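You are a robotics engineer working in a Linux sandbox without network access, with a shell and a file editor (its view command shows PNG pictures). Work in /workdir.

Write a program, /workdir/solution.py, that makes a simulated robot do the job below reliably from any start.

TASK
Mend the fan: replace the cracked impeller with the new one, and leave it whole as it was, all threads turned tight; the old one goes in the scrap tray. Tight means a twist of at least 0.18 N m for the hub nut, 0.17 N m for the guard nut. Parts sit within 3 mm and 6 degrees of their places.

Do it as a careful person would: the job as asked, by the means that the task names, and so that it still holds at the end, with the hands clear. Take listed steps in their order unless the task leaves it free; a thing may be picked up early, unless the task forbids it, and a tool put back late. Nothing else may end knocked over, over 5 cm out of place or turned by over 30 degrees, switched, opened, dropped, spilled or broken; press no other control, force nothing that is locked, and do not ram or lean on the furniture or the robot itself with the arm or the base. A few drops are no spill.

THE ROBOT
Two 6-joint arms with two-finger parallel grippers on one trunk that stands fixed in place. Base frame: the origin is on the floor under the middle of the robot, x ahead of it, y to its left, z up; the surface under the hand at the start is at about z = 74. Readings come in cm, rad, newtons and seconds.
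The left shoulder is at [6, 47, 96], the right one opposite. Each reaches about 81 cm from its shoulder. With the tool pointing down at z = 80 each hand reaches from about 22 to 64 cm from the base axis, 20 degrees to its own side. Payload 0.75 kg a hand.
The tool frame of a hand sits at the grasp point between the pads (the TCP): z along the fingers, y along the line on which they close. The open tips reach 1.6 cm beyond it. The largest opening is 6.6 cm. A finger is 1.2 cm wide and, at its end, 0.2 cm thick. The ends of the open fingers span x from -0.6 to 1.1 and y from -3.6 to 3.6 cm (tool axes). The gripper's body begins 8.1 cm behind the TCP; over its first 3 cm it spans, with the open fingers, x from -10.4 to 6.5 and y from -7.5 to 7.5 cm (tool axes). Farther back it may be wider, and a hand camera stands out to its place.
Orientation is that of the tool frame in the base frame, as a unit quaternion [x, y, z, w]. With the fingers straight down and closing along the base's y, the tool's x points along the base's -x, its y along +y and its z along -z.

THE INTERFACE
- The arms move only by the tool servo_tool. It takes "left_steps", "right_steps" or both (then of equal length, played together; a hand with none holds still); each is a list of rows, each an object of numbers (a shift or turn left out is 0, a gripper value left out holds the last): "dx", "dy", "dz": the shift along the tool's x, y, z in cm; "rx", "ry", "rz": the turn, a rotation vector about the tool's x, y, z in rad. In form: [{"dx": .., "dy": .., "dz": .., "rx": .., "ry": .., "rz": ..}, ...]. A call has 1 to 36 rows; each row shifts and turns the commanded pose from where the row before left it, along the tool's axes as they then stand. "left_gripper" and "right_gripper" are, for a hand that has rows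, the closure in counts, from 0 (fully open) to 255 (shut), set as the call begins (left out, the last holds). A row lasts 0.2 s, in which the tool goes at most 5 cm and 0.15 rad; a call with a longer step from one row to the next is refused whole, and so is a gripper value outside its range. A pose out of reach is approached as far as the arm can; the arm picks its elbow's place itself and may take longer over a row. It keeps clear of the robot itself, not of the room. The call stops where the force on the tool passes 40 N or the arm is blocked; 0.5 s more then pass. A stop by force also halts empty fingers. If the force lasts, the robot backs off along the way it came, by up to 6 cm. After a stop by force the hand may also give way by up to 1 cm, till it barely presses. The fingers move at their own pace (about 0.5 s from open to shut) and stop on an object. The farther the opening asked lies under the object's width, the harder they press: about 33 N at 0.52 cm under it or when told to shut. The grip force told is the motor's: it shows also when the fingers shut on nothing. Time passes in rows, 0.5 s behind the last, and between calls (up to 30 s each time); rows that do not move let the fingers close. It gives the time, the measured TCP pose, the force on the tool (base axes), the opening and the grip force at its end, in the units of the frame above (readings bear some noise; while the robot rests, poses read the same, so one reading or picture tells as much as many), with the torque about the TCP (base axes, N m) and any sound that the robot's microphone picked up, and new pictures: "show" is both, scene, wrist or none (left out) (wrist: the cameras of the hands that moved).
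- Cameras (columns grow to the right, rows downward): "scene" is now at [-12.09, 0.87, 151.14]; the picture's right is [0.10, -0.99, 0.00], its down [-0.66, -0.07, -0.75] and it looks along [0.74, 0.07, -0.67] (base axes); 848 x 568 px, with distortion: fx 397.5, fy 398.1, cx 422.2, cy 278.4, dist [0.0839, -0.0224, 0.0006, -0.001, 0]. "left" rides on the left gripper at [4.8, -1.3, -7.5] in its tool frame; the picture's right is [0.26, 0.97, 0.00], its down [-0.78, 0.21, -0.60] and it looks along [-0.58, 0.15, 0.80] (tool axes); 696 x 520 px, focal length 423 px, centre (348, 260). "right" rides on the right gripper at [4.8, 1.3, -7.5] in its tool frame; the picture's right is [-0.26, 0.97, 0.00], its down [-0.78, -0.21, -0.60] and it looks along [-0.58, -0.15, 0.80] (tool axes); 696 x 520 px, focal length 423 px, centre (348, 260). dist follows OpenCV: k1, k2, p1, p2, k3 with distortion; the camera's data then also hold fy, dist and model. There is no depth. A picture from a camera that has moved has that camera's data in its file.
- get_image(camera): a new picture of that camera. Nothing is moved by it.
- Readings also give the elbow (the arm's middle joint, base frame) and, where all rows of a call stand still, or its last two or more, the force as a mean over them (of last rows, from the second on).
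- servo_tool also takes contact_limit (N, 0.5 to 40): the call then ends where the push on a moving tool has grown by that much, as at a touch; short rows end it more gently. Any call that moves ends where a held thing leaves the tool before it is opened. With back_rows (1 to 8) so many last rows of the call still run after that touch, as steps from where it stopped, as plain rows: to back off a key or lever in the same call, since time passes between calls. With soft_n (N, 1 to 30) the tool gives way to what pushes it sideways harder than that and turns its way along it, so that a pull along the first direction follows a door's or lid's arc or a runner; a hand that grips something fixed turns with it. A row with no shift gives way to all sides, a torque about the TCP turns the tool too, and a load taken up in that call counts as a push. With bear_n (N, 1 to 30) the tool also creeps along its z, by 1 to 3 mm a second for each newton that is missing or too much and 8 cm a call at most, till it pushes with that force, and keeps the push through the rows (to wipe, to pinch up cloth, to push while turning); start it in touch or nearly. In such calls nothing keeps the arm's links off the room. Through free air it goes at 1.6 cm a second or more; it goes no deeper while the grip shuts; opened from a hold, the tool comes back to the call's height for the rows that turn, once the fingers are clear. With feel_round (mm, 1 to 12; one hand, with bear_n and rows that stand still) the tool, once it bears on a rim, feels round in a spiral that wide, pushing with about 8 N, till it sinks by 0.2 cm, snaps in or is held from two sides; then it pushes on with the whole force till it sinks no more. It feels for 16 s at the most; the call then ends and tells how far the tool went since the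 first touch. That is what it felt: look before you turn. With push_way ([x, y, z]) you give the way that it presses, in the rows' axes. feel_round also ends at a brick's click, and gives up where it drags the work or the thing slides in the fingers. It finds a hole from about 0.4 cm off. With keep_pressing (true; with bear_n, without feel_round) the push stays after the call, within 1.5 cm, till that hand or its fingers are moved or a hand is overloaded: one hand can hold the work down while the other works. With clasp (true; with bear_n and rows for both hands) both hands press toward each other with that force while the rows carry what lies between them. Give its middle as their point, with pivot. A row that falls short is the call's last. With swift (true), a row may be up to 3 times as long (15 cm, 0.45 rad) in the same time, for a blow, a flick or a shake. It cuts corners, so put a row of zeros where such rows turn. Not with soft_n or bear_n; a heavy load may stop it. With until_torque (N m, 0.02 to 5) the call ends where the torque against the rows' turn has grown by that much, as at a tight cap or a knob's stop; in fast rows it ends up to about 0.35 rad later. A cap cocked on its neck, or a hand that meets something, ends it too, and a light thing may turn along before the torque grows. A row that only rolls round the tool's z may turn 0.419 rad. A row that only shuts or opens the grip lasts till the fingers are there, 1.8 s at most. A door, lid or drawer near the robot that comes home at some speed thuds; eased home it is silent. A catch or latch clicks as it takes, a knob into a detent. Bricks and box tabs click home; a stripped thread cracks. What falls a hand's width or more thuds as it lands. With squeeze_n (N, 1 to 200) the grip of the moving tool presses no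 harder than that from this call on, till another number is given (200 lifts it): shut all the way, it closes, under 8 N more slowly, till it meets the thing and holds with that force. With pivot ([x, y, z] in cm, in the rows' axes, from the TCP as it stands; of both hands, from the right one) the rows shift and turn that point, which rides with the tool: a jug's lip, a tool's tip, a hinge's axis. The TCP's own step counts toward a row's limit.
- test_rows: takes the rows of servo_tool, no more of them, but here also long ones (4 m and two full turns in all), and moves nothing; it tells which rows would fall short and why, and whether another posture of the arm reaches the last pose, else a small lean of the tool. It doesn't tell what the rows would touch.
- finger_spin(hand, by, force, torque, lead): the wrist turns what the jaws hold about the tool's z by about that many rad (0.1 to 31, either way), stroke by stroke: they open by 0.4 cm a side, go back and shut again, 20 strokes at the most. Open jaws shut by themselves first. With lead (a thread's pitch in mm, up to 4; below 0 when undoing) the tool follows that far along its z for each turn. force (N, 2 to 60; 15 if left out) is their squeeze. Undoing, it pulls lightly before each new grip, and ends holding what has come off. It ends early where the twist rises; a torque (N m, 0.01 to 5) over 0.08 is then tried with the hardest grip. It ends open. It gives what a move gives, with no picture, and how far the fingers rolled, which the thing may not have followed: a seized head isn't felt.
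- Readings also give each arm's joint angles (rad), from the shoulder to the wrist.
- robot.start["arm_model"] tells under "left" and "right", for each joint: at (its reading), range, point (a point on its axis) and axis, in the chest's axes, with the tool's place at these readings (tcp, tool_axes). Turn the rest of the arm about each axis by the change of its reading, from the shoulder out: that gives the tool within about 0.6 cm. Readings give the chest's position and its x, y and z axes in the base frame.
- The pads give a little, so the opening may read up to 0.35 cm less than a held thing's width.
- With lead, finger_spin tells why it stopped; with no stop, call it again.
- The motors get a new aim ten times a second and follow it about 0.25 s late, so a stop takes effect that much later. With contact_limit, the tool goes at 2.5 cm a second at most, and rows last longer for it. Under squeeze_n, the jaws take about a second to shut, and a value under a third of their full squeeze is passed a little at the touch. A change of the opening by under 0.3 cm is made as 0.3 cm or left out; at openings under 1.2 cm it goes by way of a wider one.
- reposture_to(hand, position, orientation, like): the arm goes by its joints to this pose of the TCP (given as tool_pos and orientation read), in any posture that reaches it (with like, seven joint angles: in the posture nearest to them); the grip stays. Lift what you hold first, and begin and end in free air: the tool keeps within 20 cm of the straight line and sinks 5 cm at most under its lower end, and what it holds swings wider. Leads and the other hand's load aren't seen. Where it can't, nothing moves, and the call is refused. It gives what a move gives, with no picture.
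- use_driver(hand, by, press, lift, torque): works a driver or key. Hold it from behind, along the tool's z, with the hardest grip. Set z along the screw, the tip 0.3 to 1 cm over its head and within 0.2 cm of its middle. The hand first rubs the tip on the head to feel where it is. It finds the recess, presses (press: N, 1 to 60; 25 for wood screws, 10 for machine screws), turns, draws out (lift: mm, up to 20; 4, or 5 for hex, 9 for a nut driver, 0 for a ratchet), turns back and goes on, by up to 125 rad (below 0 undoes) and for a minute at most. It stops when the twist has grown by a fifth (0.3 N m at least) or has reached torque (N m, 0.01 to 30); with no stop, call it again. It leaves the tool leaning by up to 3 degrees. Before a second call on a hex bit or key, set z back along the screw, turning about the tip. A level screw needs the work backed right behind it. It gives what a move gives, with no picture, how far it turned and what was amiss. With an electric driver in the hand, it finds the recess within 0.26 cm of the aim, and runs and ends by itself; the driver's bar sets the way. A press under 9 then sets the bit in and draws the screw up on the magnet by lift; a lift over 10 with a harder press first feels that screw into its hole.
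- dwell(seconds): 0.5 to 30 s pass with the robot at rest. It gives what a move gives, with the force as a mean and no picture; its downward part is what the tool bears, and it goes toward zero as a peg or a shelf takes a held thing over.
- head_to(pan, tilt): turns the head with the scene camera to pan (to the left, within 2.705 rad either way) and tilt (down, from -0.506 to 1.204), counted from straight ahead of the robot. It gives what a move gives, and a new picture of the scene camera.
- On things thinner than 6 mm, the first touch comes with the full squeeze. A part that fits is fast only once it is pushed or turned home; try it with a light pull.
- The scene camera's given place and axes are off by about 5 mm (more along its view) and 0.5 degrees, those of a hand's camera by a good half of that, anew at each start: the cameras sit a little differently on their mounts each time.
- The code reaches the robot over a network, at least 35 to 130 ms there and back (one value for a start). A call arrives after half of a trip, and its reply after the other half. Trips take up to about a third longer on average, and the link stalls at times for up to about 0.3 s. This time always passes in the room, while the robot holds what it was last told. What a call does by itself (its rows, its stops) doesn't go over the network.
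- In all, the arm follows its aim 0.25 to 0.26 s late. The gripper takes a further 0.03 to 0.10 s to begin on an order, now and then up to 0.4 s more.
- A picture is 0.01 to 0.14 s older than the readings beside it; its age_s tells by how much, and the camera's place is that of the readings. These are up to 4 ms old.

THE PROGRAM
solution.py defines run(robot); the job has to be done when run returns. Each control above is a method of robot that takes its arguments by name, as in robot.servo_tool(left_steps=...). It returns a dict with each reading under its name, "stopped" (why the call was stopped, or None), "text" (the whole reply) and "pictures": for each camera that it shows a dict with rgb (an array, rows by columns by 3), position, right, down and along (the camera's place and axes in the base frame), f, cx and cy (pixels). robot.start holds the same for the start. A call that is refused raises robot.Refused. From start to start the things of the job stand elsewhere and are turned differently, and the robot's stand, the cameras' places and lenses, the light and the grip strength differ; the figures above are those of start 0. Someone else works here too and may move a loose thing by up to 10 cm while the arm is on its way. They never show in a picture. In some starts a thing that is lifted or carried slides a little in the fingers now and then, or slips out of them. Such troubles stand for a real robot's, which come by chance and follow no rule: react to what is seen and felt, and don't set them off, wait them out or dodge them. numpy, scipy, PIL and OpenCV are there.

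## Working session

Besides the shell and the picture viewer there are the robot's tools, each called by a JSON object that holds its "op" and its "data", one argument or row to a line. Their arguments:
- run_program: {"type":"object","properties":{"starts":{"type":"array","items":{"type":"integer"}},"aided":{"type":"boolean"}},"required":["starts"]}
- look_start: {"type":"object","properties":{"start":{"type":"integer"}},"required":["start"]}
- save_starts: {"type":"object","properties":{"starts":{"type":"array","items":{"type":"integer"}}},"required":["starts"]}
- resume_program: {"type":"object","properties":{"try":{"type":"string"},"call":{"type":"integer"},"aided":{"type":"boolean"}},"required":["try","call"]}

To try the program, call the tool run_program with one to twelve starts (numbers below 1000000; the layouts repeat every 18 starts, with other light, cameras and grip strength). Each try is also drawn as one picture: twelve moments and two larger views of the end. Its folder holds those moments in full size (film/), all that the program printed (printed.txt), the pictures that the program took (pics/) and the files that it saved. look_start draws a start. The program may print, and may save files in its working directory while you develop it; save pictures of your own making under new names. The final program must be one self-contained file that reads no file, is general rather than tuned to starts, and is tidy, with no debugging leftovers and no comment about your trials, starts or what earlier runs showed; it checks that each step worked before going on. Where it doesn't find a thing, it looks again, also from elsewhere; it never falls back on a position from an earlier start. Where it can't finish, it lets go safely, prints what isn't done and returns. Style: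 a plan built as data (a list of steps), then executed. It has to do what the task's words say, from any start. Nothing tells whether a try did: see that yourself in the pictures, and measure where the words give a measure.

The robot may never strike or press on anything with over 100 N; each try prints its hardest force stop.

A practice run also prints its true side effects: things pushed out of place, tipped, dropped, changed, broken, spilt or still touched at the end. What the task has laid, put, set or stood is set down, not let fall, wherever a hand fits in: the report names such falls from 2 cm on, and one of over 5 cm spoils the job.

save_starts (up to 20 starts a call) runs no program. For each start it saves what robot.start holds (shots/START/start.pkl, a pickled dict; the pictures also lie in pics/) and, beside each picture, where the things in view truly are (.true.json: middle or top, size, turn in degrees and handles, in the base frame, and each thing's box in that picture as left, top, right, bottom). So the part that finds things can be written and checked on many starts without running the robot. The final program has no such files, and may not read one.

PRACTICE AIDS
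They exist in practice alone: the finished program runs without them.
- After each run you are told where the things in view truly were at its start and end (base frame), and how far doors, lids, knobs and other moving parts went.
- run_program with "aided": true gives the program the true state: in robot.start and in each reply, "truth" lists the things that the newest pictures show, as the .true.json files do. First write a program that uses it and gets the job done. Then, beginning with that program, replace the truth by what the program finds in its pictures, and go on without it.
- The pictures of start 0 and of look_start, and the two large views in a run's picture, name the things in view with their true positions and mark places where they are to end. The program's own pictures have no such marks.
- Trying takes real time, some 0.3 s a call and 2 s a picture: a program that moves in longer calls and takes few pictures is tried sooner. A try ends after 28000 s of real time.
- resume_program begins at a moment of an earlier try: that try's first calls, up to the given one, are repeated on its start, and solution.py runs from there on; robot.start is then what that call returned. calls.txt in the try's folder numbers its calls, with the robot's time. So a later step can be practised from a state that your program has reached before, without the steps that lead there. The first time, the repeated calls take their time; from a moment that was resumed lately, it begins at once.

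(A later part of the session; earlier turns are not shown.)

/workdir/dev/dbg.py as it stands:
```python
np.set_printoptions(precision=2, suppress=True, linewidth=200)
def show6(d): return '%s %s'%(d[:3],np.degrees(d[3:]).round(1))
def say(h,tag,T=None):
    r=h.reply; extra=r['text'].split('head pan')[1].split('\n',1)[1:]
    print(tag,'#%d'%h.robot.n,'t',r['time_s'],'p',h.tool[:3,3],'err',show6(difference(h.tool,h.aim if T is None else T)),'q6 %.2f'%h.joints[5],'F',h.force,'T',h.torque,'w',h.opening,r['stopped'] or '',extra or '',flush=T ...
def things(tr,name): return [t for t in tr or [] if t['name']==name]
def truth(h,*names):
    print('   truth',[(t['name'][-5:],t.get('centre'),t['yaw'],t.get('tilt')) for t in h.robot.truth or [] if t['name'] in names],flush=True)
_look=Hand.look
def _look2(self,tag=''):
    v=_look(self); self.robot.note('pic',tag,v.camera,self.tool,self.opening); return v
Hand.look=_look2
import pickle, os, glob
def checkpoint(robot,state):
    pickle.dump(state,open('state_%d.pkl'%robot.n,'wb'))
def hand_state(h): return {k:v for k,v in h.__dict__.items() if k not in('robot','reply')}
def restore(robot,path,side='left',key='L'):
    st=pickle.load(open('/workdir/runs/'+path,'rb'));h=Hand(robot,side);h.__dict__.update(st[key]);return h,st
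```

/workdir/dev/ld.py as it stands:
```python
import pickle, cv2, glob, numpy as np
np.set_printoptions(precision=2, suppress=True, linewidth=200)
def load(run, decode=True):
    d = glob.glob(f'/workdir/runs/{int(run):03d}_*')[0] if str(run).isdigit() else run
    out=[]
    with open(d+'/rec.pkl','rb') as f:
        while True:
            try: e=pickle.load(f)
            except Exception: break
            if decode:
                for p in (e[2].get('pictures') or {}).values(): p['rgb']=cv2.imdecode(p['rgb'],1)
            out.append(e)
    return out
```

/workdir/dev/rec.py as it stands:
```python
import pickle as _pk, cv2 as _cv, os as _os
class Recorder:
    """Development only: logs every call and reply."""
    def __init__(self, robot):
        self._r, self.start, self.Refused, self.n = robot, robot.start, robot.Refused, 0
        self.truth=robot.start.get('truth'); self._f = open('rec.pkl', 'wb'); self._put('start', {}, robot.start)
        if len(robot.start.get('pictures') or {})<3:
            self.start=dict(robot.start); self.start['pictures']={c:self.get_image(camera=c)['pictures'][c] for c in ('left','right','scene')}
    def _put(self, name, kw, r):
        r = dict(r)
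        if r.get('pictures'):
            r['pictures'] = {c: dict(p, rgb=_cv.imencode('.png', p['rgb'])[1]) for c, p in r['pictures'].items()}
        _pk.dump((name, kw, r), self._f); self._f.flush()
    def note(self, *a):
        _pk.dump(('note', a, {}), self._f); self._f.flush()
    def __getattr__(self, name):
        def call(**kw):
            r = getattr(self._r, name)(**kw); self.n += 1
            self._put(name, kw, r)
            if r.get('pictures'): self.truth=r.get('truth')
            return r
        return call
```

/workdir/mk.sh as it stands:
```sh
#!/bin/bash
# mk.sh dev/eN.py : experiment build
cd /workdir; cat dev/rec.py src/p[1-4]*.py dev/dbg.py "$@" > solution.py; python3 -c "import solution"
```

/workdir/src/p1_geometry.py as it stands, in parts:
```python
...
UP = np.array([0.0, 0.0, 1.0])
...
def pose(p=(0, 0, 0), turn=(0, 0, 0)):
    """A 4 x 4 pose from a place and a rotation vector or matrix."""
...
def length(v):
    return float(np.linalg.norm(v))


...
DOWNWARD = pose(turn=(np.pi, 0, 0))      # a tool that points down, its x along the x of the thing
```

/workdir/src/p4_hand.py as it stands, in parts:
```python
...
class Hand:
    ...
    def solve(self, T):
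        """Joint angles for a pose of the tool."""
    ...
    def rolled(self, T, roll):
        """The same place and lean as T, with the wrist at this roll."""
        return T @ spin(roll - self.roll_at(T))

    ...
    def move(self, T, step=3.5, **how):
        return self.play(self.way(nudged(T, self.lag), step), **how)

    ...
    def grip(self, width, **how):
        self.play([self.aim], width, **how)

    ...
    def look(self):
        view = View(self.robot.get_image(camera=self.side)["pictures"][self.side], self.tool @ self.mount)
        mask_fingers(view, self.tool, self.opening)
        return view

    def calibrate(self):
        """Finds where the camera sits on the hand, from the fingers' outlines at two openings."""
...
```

View /workdir/v/a.png

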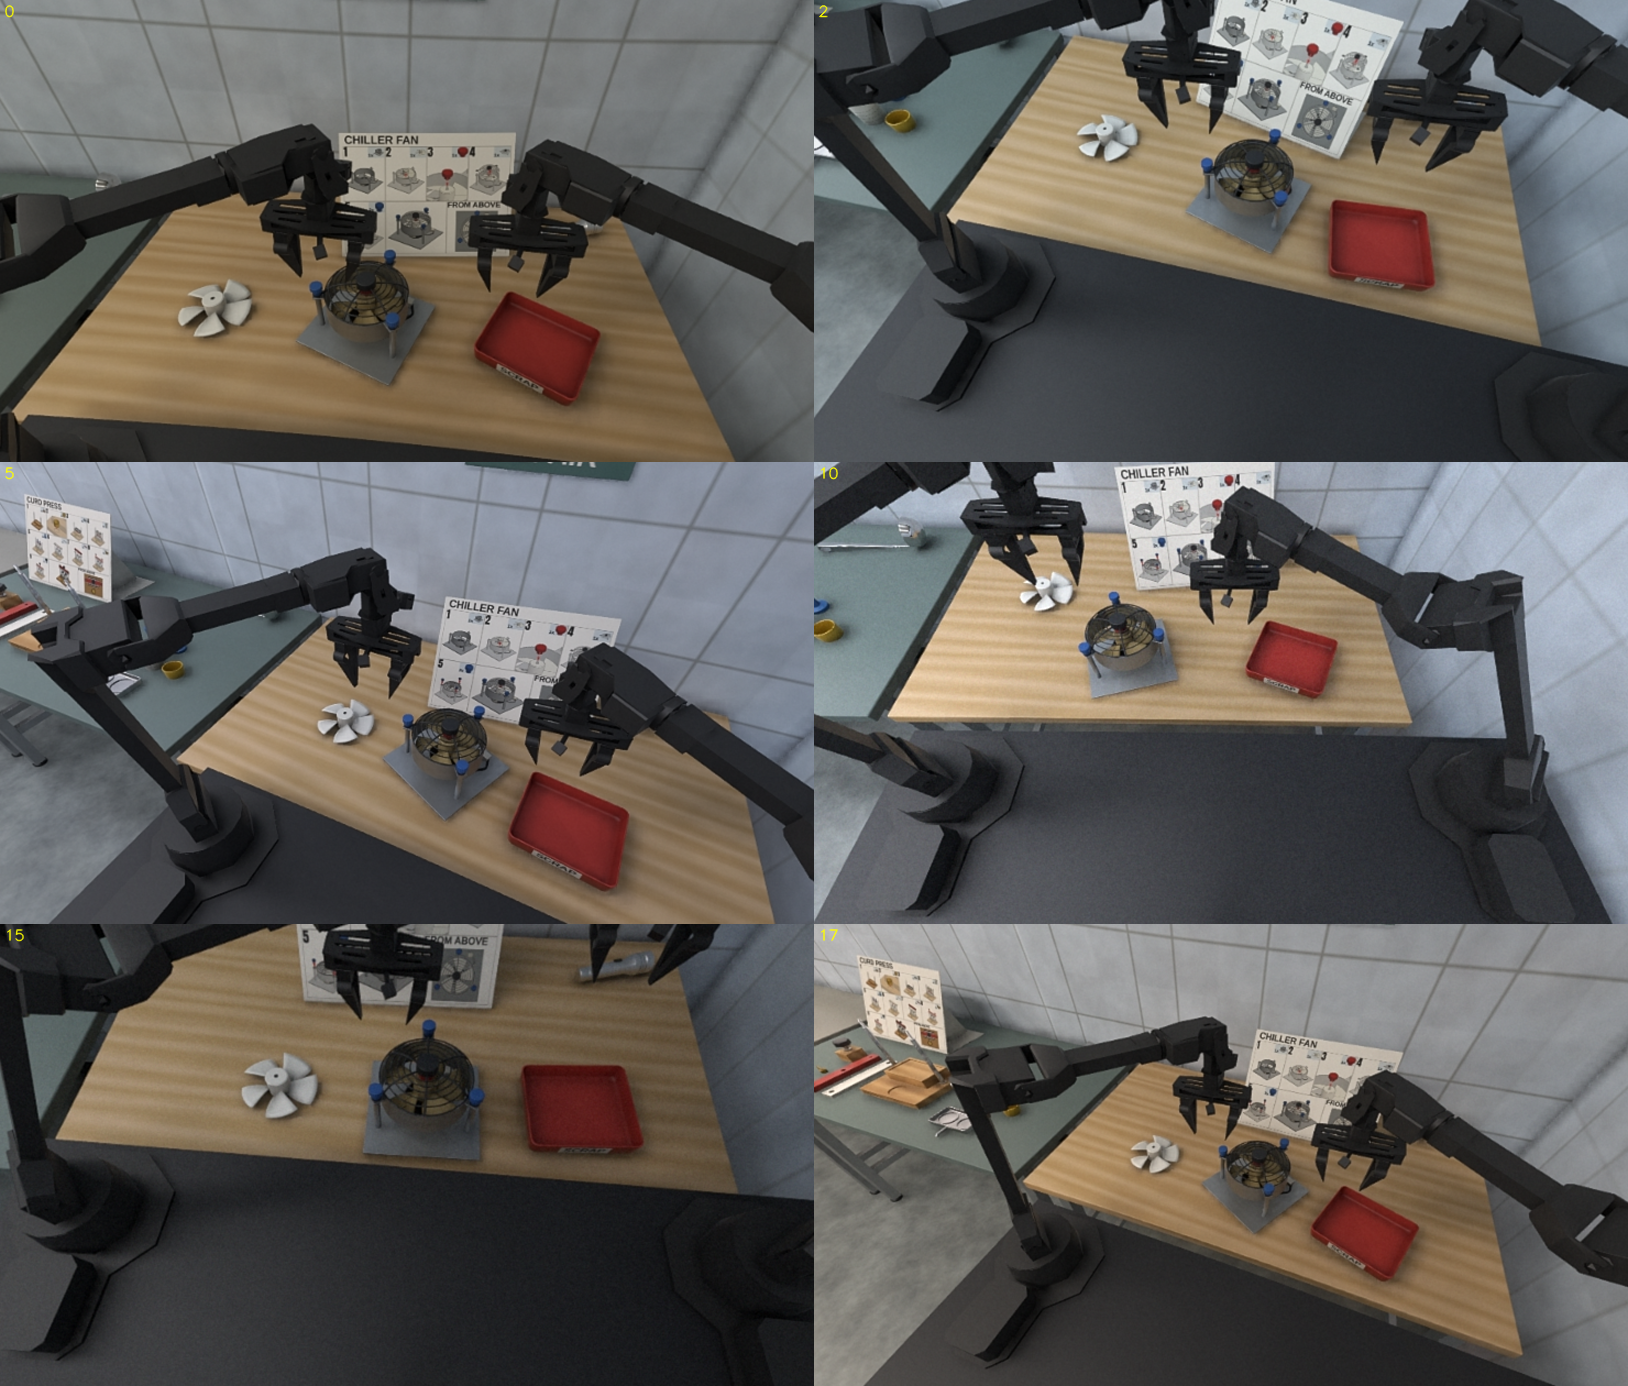

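```bash
cd /workdir && cat > dev/k1.py <<'E'
from lab import *
class R: pass
r=R();r.start=pickle.load(open('/workdir/shots/0/start.pkl','rb'))
H=Hand(r,'left');print(np.array(r.start['arm_model']['left']['range']),H.points,H.rest)
for lean in (0,0.2,0.35,0.52,0.65):
  print('lean',lean)
  for z in (77,84,88,92,94,97,102,110):
    o=[]
    for d in np.arange(16,80,0.5):
        T=pose((6+d,47,z),(0,-lean,0))@DOWNWARD
        try: q=H.solve(T);o.append((d,q[2],q[3]))
        except Trouble: pass
    o=np.array(o);print('  z',z,'d',o[0,0],o[-1,0],'elbow at last-2',o[-5,1:].round(2),'first',o[0,1:].round(2))
for s in range(18):
    d=pickle.load(open(f'/workdir/shots/{s}/start.pkl','rb'));c=d['pictures']['scene'];print(s,c['position'],np.round(c['along'],2),d['head pan, tilt'],round(c['f']),d['chest position'],d['left_tool_pos'],d['right_tool_pos'])
E
cd dev; python3 k1.py; python3 - <<'E'
import sys;sys.path.insert(0,'/workdir/dev')
from ld import *
for run in ('022','023','038','039','042'):
    E=load(run,False);prev=None;o=[]
    for nm,kw,r in E:
        if nm=='servo_tool' and 'left_steps' in kw:
            p=np.array(r['left_tool_pos'])
            if prev is not None and p[2]-prev[2]>1.5 and np.linalg.norm(p[:2]-prev[:2])<1.5: o.append('%.0f:%.1f'%(np.hypot(p[0]-6,p[1]-47),r['left_wrist_force'][2]))
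            prev=p
    print(run,' '.join(o))
E
```

```text
[[-3.05  3.05]
 [-1.82  1.22]
 [ 0.    0.  ]
 [ 0.03  3.11]
 [-3.05  3.05]
 [-1.83  2.2 ]
 [-3.05  3.05]] [[  6.02  47.01  91.18]
 [  6.02  47.01  95.99]
 [ 13.19  38.27 124.41]
 [ 25.87  22.81 124.73]
 [ 32.21  15.07 124.89]
 [ 32.05  15.24 114.42]] [[ -1.     0.    -0.01  31.92]
 [  0.     1.     0.02  15.39]
 [  0.01   0.02  -1.   104.92]
 [  0.     0.     0.     1.  ]]
lean 0
  z 77 d 16.0 60.5 elbow at last-2 [ 0.72 -0.  ] first [ 2.8 -0. ]
  z 84 d 16.0 60.0 elbow at last-2 [ 0.72 -0.  ] first [ 2.74 -0.  ]
  z 88 d 16.0 59.0 elbow at last-2 [ 0.76 -0.  ] first [ 2.67 -0.  ]
  z 92 d 16.0 58.0 elbow at last-2 [ 0.76 -0.  ] first [ 2.57 -0.  ]
  z 94 d 16.0 57.5 elbow at last-2 [ 0.74 -0.  ] first [ 2.52 -0.  ]
  z 97 d 16.0 56.5 elbow at last-2 [ 0.74 -0.  ] first [ 2.44 -0.  ]
  z 102 d 16.0 54.5 elbow at last-2 [ 0.71 -0.  ] first [ 2.28 -0.  ]
  z 110 d 16.0 50.0 elbow at last-2 [ 0.68 -0.  ] first [ 2. -0.]
lean 0.2
  z 77 d 16.0 64.5 elbow at last-2 [ 0.72 -0.  ] first [ 2.94 -0.59]
  z 84 d 16.0 64.0 elbow at last-2 [ 0.72 -0.  ] first [ 2.86 -0.  ]
  z 88 d 16.0 63.0 elbow at last-2 [ 0.76 -0.  ] first [ 2.78 -0.  ]
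  z 92 d 16.0 62.5 elbow at last-2 [ 0.71 -0.  ] first [ 2.68 -0.  ]
  z 94 d 16.0 61.5 elbow at last-2 [ 0.76 -0.  ] first [ 2.62 -0.  ]
  z 97 d 16.0 60.5 elbow at last-2 [ 0.75 -0.  ] first [ 2.53 -0.  ]
  z 102 d 16.0 58.5 elbow at last-2 [ 0.73 -0.  ] first [ 2.37 -0.  ]
  z 110 d 16.0 54.0 elbow at last-2 [ 0.71 -0.  ] first [ 2.08 -0.  ]
lean 0.35
  z 77 d 16.0 67.0 elbow at last-2 [ 0.77 -0.  ] first [ 3.04 -3.14]
  z 84 d 16.0 67.0 elbow at last-2 [ 0.72 -0.  ] first [ 2.96 -0.  ]
  z 88 d 16.0 66.0 elbow at last-2 [ 0.77 -0.  ] first [ 2.87 -0.  ]
  z 92 d 16.0 65.5 elbow at last-2 [ 0.72 -0.  ] first [ 2.76 -0.  ]
  z 94 d 16.0 65.0 elbow at last-2 [ 0.71 -0.  ] first [ 2.7 -0. ]
  z 97 d 16.0 64.0 elbow at last-2 [ 0.71 -0.  ] first [ 2.6 -0. ]
  z 102 d 16.0 62.0 elbow at last-2 [ 0.71 -0.  ] first [ 2.44 -0.  ]
  z 110 d 16.0 57.5 elbow at last-2 [ 0.7 -0. ] first [ 2.15 -0.  ]
lean 0.52
  z 77 d 16.0 70.5 elbow at last-2 [ 0.71 -0.  ] first [ 3.13 -3.14]
  z 84 d 16.0 70.0 elbow at last-2 [ 0.75 -0.  ] first [ 3.07 -0.  ]
  z 88 d 16.0 69.5 elbow at last-2 [ 0.75 -0.  ] first [ 2.97 -0.  ]
  z 92 d 16.0 69.0 elbow at last-2 [ 0.71 -0.  ] first [ 2.85 -0.  ]
  z 94 d 16.0 68.5 elbow at last-2 [ 0.71 -0.  ] first [ 2.79 -0.  ]
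  z 97 d 16.0 67.5 elbow at last-2 [ 0.72 -0.  ] first [ 2.69 -0.  ]
  z 102 d 16.0 65.5 elbow at last-2 [ 0.73 -0.  ] first [ 2.52 -0.  ]
  z 110 d 16.0 61.5 elbow at last-2 [ 0.7 -0. ] first [ 2.23 -0.  ]
lean 0.65
  z 77 d 16.0 72.5 elbow at last-2 [ 0.73 -0.  ] first [ 3.17 -3.14]
  z 84 d 16.0 72.5 elbow at last-2 [ 0.72 -0.  ] first [ 3.16 -0.01]
  z 88 d 16.0 72.0 elbow at last-2 [ 0.73 -0.  ] first [ 3.05 -0.  ]
  z 92 d 16.0 71.5 elbow at last-2 [ 0.71 -0.  ] first [ 2.92 -0.  ]
  z 94 d 16.0 71.0 elbow at last-2 [ 0.71 -0.  ] first [ 2.86 -0.  ]
  z 97 d 16.0 70.0 elbow at last-2 [ 0.74 -0.  ] first [ 2.76 -0.  ]
  z 102 d 16.0 68.5 elbow at last-2 [ 0.7 -0. ] first [ 2.59 -0.  ]
  z 110 d 16.0 64.5 elbow at last-2 [ 0.71 -0.  ] first [ 2.3 -0. ]
0 [-12.09   0.87 151.14] [ 0.74  0.07 -0.67] [0.099, 0.728] 398 [0.02, 0.01, 95.99] [31.9, 15.37, 104.94] [33.26, -11.91, 103.18]
1 [-12.79   2.46 150.5 ] [ 0.66  0.21 -0.72] [0.302, 0.805] 403 [0.01, 0.02, 95.99] [29.98, 29.29, 111.49] [34.93, -3.81, 99.65]
2 [-13.99   1.62 148.7 ] [ 0.49  0.12 -0.86] [0.237, 1.04] 355 [-0.02, 0.01, 96.01] [31.06, 16.99, 107.35] [31.78, -15.36, 105.61]
3 [-13.44   0.04 149.09] [ 0.55  0.   -0.83] [0.005, 0.984] 428 [-0.02, -0.01, 95.99] [29.36, 19.82, 111.62] [34.19, -8.4, 99.73]
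4 [-14.36   2.39 148.58] [ 0.46  0.17 -0.87] [0.361, 1.058] 306 [0.01, -0.0, 96.02] [32.17, 14.68, 99.91] [31.52, -16.04, 110.16]
5 [-12.95   3.44 150.82] [ 0.66  0.29 -0.69] [0.419, 0.766] 354 [0.0, -0.0, 96.01] [31.71, 27.31, 107.66] [34.79, -4.68, 99.73]
6 [-12.94   0.9  149.77] [ 0.62  0.07 -0.78] [0.115, 0.894] 420 [0.0, -0.0, 96.03] [30.76, 17.61, 106.6] [33.14, -11.97, 99.86]
7 [-13.7   -0.12 148.81] [ 0.52 -0.01 -0.85] [-0.017, 1.025] 355 [-0.0, 0.01, 96.0] [30.69, 17.65, 108.84] [33.76, -9.89, 99.83]
8 [-12.92  -0.1  149.74] [ 0.62 -0.01 -0.78] [-0.012, 0.899] 334 [0.02, -0.01, 96.0] [34.94, 30.49, 102.52] [34.95, -3.6, 99.64]
9 [-13.95   0.28 148.56] [ 0.49  0.02 -0.87] [0.042, 1.059] 345 [-0.02, -0.0, 96.01] [41.3, 28.42, 102.41] [28.39, -5.09, 107.41]
10 [-13.75   0.12 148.76] [ 0.51  0.01 -0.86] [0.019, 1.031] 313 [-0.0, 0.01, 96.0] [32.59, 26.29, 110.51] [35.0, -2.98, 99.67]
11 [-13.49   0.09 149.04] [ 0.55  0.01 -0.84] [0.012, 0.991] 305 [0.0, 0.01, 96.0] [31.56, 16.05, 103.97] [26.09, -12.5, 107.86]
12 [-14.08   1.19 148.53] [ 0.48  0.09 -0.87] [0.178, 1.065] 396 [0.02, -0.02, 96.0] [34.86, 23.09, 105.93] [27.55, -8.42, 105.17]
13 [-13.44  -0.58 149.12] [ 0.56 -0.04 -0.83] [-0.08, 0.981] 330 [0.0, 0.0, 95.99] [39.13, 34.37, 104.3] [28.57, -3.59, 104.75]
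14 [-13.55   0.21 148.97] [ 0.54  0.02 -0.84] [0.03, 1.0] 338 [-0.0, 0.01, 96.0] [37.44, 18.44, 99.92] [34.19, -8.37, 99.81]
15 [-14.29   0.62 148.27] [ 0.45  0.04 -0.89] [0.096, 1.105] 399 [-0.01, 0.0, 96.02] [34.68, 6.63, 99.75] [34.72, -23.32, 108.7]
16 [-12.97  -0.72 149.71] [ 0.62 -0.06 -0.78] [-0.093, 0.902] 360 [-0.0, 0.0, 95.99] [27.18, 10.04, 105.8] [33.21, -11.72, 99.85]
17 [-13.09   2.95 150.29] [ 0.63  0.24 -0.74] [0.37, 0.829] 305 [-0.0, 0.01, 95.98] [35.74, 21.66, 103.09] [34.78, -4.97, 99.71]
022 49:-1.4 44:-1.0 44:-1.2 37:-1.7 36:-0.9 49:-1.6 49:-1.0 54:-1.1 39:-1.6 39:-0.9 54:-1.4 36:-1.5 48:-1.4 46:-1.9 27:-1.3 27:-0.7 37:-0.9
023 46:-2.0 52:-1.0 53:-0.3 46:-1.1 50:-1.7 51:-1.0 46:-0.9 47:-0.9 59:-0.5
038 53:-1.3 53:-0.9 46:-1.3
039 46:-0.9 27:-2.2 27:-2.4 46:-1.2
042 39:-1.7 39:-1.3 53:-0.6 54:-0.6 49:-1.2 50:-1.4 36:-2.1
```

```bash
cd /workdir && cat > dev/e40.py <<'E'
def run(robot):
    robot=Recorder(robot);L,R=Hand(robot,'left'),Hand(robot,'right')
    tr=things(robot.start['truth'],'scrap tray')[0];im=things(robot.start['truth'],'new impeller')[0]
    R.move(R.rolled(pose((30,-38,104))@DOWNWARD,0));L.move(L.rolled(pose((28,52,104))@DOWNWARD,0))
    c=robot.start['pictures']['scene'];want=np.array([45,15,74])-c['position'];pan,tilt=robot.start['head pan, tilt'];al=c['along']
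    r=robot.head_to(pan=float(pan+np.arctan2(want[1],want[0])-np.arctan2(al[1],al[0])),tilt=float(tilt+np.arcsin(al[2])-np.arcsin(want[2]/length(want))))
    robot.note('pic','scene')
    print('cal',R.calibrate().support,L.calibrate().support)
    c=np.array(tr['centre'][:2]);d=(c-R.shoulder)/length(c-R.shoulder)
    for back,z in ((9,97),(3,88)):
        R.move(R.rolled(pose(np.r_[c-back*d,z])@DOWNWARD,0),width=6.6);R.grip(6.6);R.look('tray')
    R.move(R.rolled(pose(np.r_[c,88],-0.45*np.cross(UP,np.r_[d,0]))@DOWNWARD,2.88));R.grip(6.6);R.look('tray')
E
./mk.sh dev/e40.py
```

```text
(no output)
```

{"op": "run_program", "data": {
  "starts": [0,1,2,3,4,5,6,7,8],
  "aided": true
}}

```text
start 0: the program ran to its end; ended at 23 s after 20 calls; force stops 0; side effects: none; picture: runs/050_start0/film.png
truly, at the start (base frame, cm): fan frame middle [46.2, 12.3, 79.7], turned -112.0 degrees; new impeller middle [46.9, 45.8, 76.0], turned 107.0 degrees; fan guard middle [47.2, 11.9, 86.3], turned -112.0 degrees; hub nut middle [46.2, 12.3, 85.0], turned -112.0 degrees; guard nut middle [55.3, 8.5, 85.7], turned -112.0 degrees; guard nut middle [44.8, 22.1, 85.7], turned -112.0 degrees; guard nut middle [38.4, 6.2, 85.7], turned -112.0 degrees; cracked impeller middle [46.2, 12.3, 81.8], turned -112.0 degrees; fan scrap top [43.3, -22.5, 74.4], turned -118.0 degrees; scrap tray middle [43.3, -22.5, 75.7], turned -118.0 degrees
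truly, at the end (base frame, cm): fan frame middle [46.2, 12.3, 79.7], turned -112.0 degrees; new impeller middle [46.9, 45.8, 76.0], turned 107.0 degrees; fan guard middle [47.2, 11.9, 86.3], turned -112.0 degrees; hub nut middle [46.2, 12.3, 85.0], turned -112.0 degrees; guard nut middle [55.3, 8.5, 85.7], turned -112.0 degrees; guard nut middle [44.8, 22.1, 85.7], turned -112.0 degrees; guard nut middle [38.4, 6.2, 85.7], turned -112.0 degrees; cracked impeller middle [46.2, 12.3, 81.8], turned -112.0 degrees; fan scrap top [43.3, -22.5, 74.4], turned -118.0 degrees; scrap tray middle [43.3, -22.5, 75.7], turned -118.0 degrees; leaflet middle [77.8, 2.0, 87.3], turned -84.0 degrees; torch middle [80.8, -36.0, 76.2], turned -75.0 degrees
cal 0.996961774244289 0.9899858993751062

start 1: the program ran to its end; ended at 24 s after 20 calls; force stops 0; side effects: none; picture: runs/050_start1/film.png
truly, at the start (base frame, cm): fan frame middle [41.7, 22.0, 79.7], turned -71.0 degrees; new impeller middle [52.4, 58.6, 76.0], turned 141.0 degrees; fan guard middle [42.7, 22.3, 86.3], turned -71.0 degrees; hub nut middle [41.7, 22.0, 85.0], turned -71.0 degrees; guard nut middle [51.1, 25.1, 85.7], turned -71.0 degrees; guard nut middle [34.3, 28.5, 85.7], turned -71.0 degrees; guard nut middle [39.7, 12.3, 85.7], turned -71.0 degrees; cracked impeller middle [41.7, 22.0, 81.8], turned -71.0 degrees; fan scrap top [37.0, -15.7, 74.4], turned -89.0 degrees; scrap tray middle [37.0, -15.7, 75.7], turned -89.0 degrees; leaflet middle [73.5, 12.2, 87.3], turned -105.0 degrees
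truly, at the end (base frame, cm): fan frame middle [41.7, 22.0, 79.7], turned -71.0 degrees; new impeller middle [52.4, 58.6, 76.0], turned 141.0 degrees; fan guard middle [42.7, 22.3, 86.3], turned -71.0 degrees; hub nut middle [41.7, 22.0, 85.0], turned -71.0 degrees; guard nut middle [51.1, 25.1, 85.7], turned -71.0 degrees; guard nut middle [34.3, 28.5, 85.7], turned -71.0 degrees; guard nut middle [39.7, 12.3, 85.7], turned -71.0 degrees; cracked impeller middle [41.7, 22.0, 81.8], turned -71.0 degrees; fan scrap top [37.0, -15.7, 74.4], turned -89.0 degrees; scrap tray middle [37.0, -15.7, 75.7], turned -89.0 degrees
cal 0.9941404529555551 0.9843009091650641

start 2: the program ran to its end; ended at 24 s after 20 calls; force stops 0; side effects: none; picture: runs/050_start2/film.png
truly, at the start (base frame, cm): fan frame middle [43.2, 6.6, 79.7], turned -107.0 degrees; new impeller middle [53.1, 45.7, 76.0], turned 138.0 degrees; fan guard middle [44.2, 6.3, 86.3], turned -107.0 degrees; hub nut middle [43.2, 6.6, 85.0], turned -107.0 degrees; guard nut middle [52.7, 3.7, 85.7], turned -107.0 degrees; guard nut middle [41.0, 16.3, 85.7], turned -107.0 degrees; guard nut middle [36.0, -0.1, 85.7], turned -107.0 degrees; cracked impeller middle [43.2, 6.6, 81.8], turned -107.0 degrees; fan scrap top [36.4, -22.1, 74.4], turned -86.0 degrees; scrap tray middle [36.4, -22.1, 75.7], turned -86.0 degrees
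truly, at the end (base frame, cm): fan frame middle [43.2, 6.6, 79.7], turned -107.0 degrees; new impeller middle [53.1, 45.7, 76.0], turned 138.0 degrees; fan guard middle [44.2, 6.3, 86.3], turned -107.0 degrees; hub nut middle [43.2, 6.6, 85.0], turned -107.0 degrees; guard nut middle [52.7, 3.7, 85.7], turned -107.0 degrees; guard nut middle [41.0, 16.3, 85.7], turned -107.0 degrees; guard nut middle [36.0, -0.1, 85.7], turned -107.0 degrees; cracked impeller middle [43.2, 6.6, 81.8], turned -107.0 degrees; fan scrap top [36.4, -22.1, 74.4], turned -86.0 degrees; scrap tray middle [36.4, -22.1, 75.7], turned -86.0 degrees
cal 0.9934287925749414 0.9963693081391769

start 3: the program ran to its end; ended at 24 s after 20 calls; force stops 0; side effects: none; picture: runs/050_start3/film.png
truly, at the start (base frame, cm): fan frame middle [40.3, 10.6, 79.7], turned -91.0 degrees; new impeller middle [42.1, 39.6, 76.0], turned -129.0 degrees; fan guard middle [41.4, 10.6, 86.3], turned -91.0 degrees; hub nut middle [40.3, 10.6, 85.0], turned -91.0 degrees; guard nut middle [50.2, 10.5, 85.7], turned -91.0 degrees; guard nut middle [35.5, 19.3, 85.7], turned -91.0 degrees; guard nut middle [35.2, 2.1, 85.7], turned -91.0 degrees; cracked impeller middle [40.3, 10.6, 81.8], turned -91.0 degrees; fan scrap top [38.5, -18.6, 74.4], turned -73.0 degrees; scrap tray middle [38.5, -18.6, 75.7], turned -73.0 degrees; leaflet middle [68.0, 14.0, 87.3], turned -94.0 degrees
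truly, at the end (base frame, cm): fan frame middle [40.3, 10.6, 79.7], turned -91.0 degrees; new impeller middle [42.1, 39.6, 76.0], turned -129.0 degrees; fan guard middle [41.4, 10.6, 86.3], turned -91.0 degrees; hub nut middle [40.3, 10.6, 85.0], turned -91.0 degrees; guard nut middle [50.2, 10.5, 85.7], turned -91.0 degrees; guard nut middle [35.5, 19.3, 85.7], turned -91.0 degrees; guard nut middle [35.2, 2.1, 85.7], turned -91.0 degrees; cracked impeller middle [40.3, 10.6, 81.8], turned -91.0 degrees; fan scrap top [38.5, -18.6, 74.4], turned -73.0 degrees; scrap tray middle [38.5, -18.6, 75.7], turned -73.0 degrees; torch middle [75.8, -31.0, 76.2], turned -75.0 degrees; leaflet middle [68.0, 14.0, 87.3], turned -94.0 degrees
cal 0.9988359167682498 0.994102616197982

start 4: the program ran to its end; ended at 24 s after 20 calls; force stops 0; side effects: none; picture: runs/050_start4/film.png
truly, at the start (base frame, cm): fan frame middle [42.0, 5.8, 79.7], turned -72.0 degrees; new impeller middle [41.7, 37.0, 76.0], turned -171.0 degrees; fan guard middle [43.0, 6.1, 86.3], turned -72.0 degrees; hub nut middle [42.0, 5.8, 85.0], turned -72.0 degrees; guard nut middle [51.4, 8.9, 85.7], turned -72.0 degrees; guard nut middle [34.6, 12.4, 85.7], turned -72.0 degrees; guard nut middle [40.0, -3.9, 85.7], turned -72.0 degrees; cracked impeller middle [42.0, 5.8, 81.8], turned -72.0 degrees; fan scrap top [37.2, -24.1, 74.4], turned -91.0 degrees; scrap tray middle [37.2, -24.1, 75.7], turned -91.0 degrees; leaflet middle [71.7, 3.8, 87.3], turned -102.0 degrees
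truly, at the end (base frame, cm): fan frame middle [42.0, 5.8, 79.7], turned -72.0 degrees; new impeller middle [41.7, 37.0, 76.0], turned -171.0 degrees; fan guard middle [43.0, 6.1, 86.3], turned -72.0 degrees; guard nut middle [51.4, 8.9, 85.7], turned -72.0 degrees; guard nut middle [34.6, 12.4, 85.7], turned -72.0 degrees; guard nut middle [40.0, -3.9, 85.7], turned -72.0 degrees; cracked impeller middle [42.0, 5.8, 81.8], turned -72.0 degrees; fan scrap top [37.2, -24.1, 74.4], turned -91.0 degrees; scrap tray middle [37.2, -24.1, 75.7], turned -91.0 degrees; leaflet middle [71.7, 3.8, 87.3], turned -102.0 degrees
cal 0.9999999999962121 0.9875604333036396

start 5: the program ran to its end; ended at 23 s after 20 calls; force stops 0; side effects: none; picture: runs/050_start5/film.png
truly, at the start (base frame, cm): fan frame middle [45.9, 16.4, 79.7], turned -116.0 degrees; new impeller middle [47.8, 45.2, 76.0], turned -92.0 degrees; fan guard middle [46.9, 16.0, 86.3], turned -116.0 degrees; hub nut middle [45.9, 16.4, 85.0], turned -116.0 degrees; guard nut middle [54.8, 12.1, 85.7], turned -116.0 degrees; guard nut middle [45.3, 26.3, 85.7], turned -116.0 degrees; guard nut middle [37.7, 10.9, 85.7], turned -116.0 degrees; cracked impeller middle [45.9, 16.4, 81.8], turned -116.0 degrees; fan scrap top [40.0, -12.1, 74.4], turned -97.0 degrees; scrap tray middle [40.0, -12.1, 75.7], turned -97.0 degrees; leaflet middle [75.3, 8.1, 87.3], turned -82.0 degrees
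truly, at the end (base frame, cm): fan frame middle [45.9, 16.4, 79.7], turned -116.0 degrees; new impeller middle [47.8, 45.2, 76.0], turned -92.0 degrees; fan guard middle [46.9, 16.0, 86.3], turned -116.0 degrees; hub nut middle [45.9, 16.4, 85.0], turned -116.0 degrees; guard nut middle [54.8, 12.1, 85.7], turned -116.0 degrees; guard nut middle [45.3, 26.3, 85.7], turned -116.0 degrees; guard nut middle [37.7, 10.9, 85.7], turned -116.0 degrees; cracked impeller middle [45.9, 16.4, 81.8], turned -116.0 degrees; fan scrap top [40.0, -12.1, 74.4], turned -97.0 degrees; scrap tray middle [40.0, -12.1, 75.7], turned -97.0 degrees; leaflet middle [75.3, 8.1, 87.3], turned -82.0 degrees
cal 0.9968700485661345 0.9924242424204833

start 6: the program ran to its end; ended at 23 s after 20 calls; force stops 0; side effects: none; picture: runs/050_start6/film.png
truly, at the start (base frame, cm): fan frame middle [46.7, 9.0, 79.7], turned -123.0 degrees; new impeller middle [41.2, 35.9, 76.0], turned -107.0 degrees; fan guard middle [47.6, 8.4, 86.3], turned -123.0 degrees; hub nut middle [46.7, 9.0, 85.0], turned -123.0 degrees; guard nut middle [55.0, 3.6, 85.7], turned -123.0 degrees; guard nut middle [47.2, 18.9, 85.7], turned -123.0 degrees; guard nut middle [37.9, 4.5, 85.7], turned -123.0 degrees; cracked impeller middle [46.7, 9.0, 81.8], turned -123.0 degrees; fan scrap top [44.4, -24.6, 74.4], turned -83.0 degrees; scrap tray middle [44.4, -24.6, 75.7], turned -83.0 degrees
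truly, at the end (base frame, cm): fan frame middle [46.7, 9.0, 79.7], turned -123.0 degrees; new impeller middle [41.2, 35.9, 76.0], turned -107.0 degrees; fan guard middle [47.6, 8.4, 86.3], turned -123.0 degrees; hub nut middle [46.7, 9.0, 85.0], turned -123.0 degrees; guard nut middle [55.0, 3.6, 85.7], turned -123.0 degrees; guard nut middle [47.2, 18.9, 85.7], turned -123.0 degrees; guard nut middle [37.9, 4.5, 85.7], turned -123.0 degrees; cracked impeller middle [46.7, 9.0, 81.8], turned -123.0 degrees; fan scrap top [44.4, -24.6, 74.4], turned -83.0 degrees; scrap tray middle [44.4, -24.6, 75.7], turned -83.0 degrees; torch middle [80.8, -36.0, 76.2], turned -75.0 degrees
cal 0.9999999999962121 0.9855465061473724

start 7: the program ran to its end; ended at 25 s after 20 calls; force stops 0; side effects: none; picture: runs/050_start7/film.png
truly, at the start (base frame, cm): fan frame middle [41.9, 10.3, 79.7], turned -114.0 degrees; new impeller middle [50.1, 44.4, 76.0], turned -118.0 degrees; fan guard middle [42.9, 9.8, 86.3], turned -114.0 degrees; hub nut middle [41.9, 10.3, 85.0], turned -114.0 degrees; guard nut middle [51.0, 6.3, 85.7], turned -114.0 degrees; guard nut middle [40.8, 20.1, 85.7], turned -114.0 degrees; guard nut middle [33.9, 4.4, 85.7], turned -114.0 degrees; cracked impeller middle [41.9, 10.3, 81.8], turned -114.0 degrees; fan scrap top [39.0, -17.6, 74.4], turned -77.0 degrees; scrap tray middle [39.0, -17.6, 75.7], turned -77.0 degrees
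truly, at the end (base frame, cm): fan frame middle [41.9, 10.3, 79.7], turned -114.0 degrees; new impeller middle [50.1, 44.4, 76.0], turned -118.0 degrees; fan guard middle [42.9, 9.8, 86.3], turned -114.0 degrees; hub nut middle [41.9, 10.3, 85.0], turned -114.0 degrees; guard nut middle [51.0, 6.3, 85.7], turned -114.0 degrees; guard nut middle [40.8, 20.1, 85.7], turned -114.0 degrees; guard nut middle [33.9, 4.4, 85.7], turned -114.0 degrees; cracked impeller middle [41.9, 10.3, 81.8], turned -114.0 degrees; fan scrap top [39.0, -17.6, 74.4], turned -77.0 degrees; scrap tray middle [39.0, -17.6, 75.7], turned -77.0 degrees; leaflet middle [77.7, -1.1, 87.3], turned -97.0 degrees
cal 0.9993745531058749 0.967320578677133

start 8: the program ran to its end; ended at 23 s after 20 calls; force stops 0; side effects: none; picture: runs/050_start8/film.png
truly, at the start (base frame, cm): fan frame middle [43.3, 16.9, 79.7], turned -136.0 degrees; new impeller middle [48.2, 54.4, 76.0], turned 114.0 degrees; fan guard middle [44.0, 16.1, 86.3], turned -136.0 degrees; hub nut middle [43.3, 16.9, 85.0], turned -136.0 degrees; guard nut middle [50.2, 9.8, 85.7], turned -136.0 degrees; guard nut middle [46.0, 26.4, 85.7], turned -136.0 degrees; guard nut middle [33.7, 14.4, 85.7], turned -136.0 degrees; cracked impeller middle [43.3, 16.9, 81.8], turned -136.0 degrees; fan scrap top [37.3, -16.5, 74.4], turned -103.0 degrees; scrap tray middle [37.3, -16.5, 75.7], turned -103.0 degrees; leaflet middle [71.2, 18.3, 87.3], turned -91.0 degrees
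truly, at the end (base frame, cm): fan frame middle [43.3, 16.9, 79.7], turned -136.0 degrees; new impeller middle [48.2, 54.4, 76.0], turned 114.0 degrees; fan guard middle [44.0, 16.1, 86.3], turned -136.0 degrees; guard nut middle [50.2, 9.8, 85.7], turned -136.0 degrees; guard nut middle [46.0, 26.4, 85.7], turned -136.0 degrees; guard nut middle [33.7, 14.4, 85.7], turned -136.0 degrees; cracked impeller middle [43.3, 16.9, 81.8], turned -136.0 degrees; fan scrap top [37.3, -16.5, 74.4], turned -103.0 degrees; scrap tray middle [37.3, -16.5, 75.7], turned -103.0 degrees
cal 0.9924242424204833 0.9775483139725345
```

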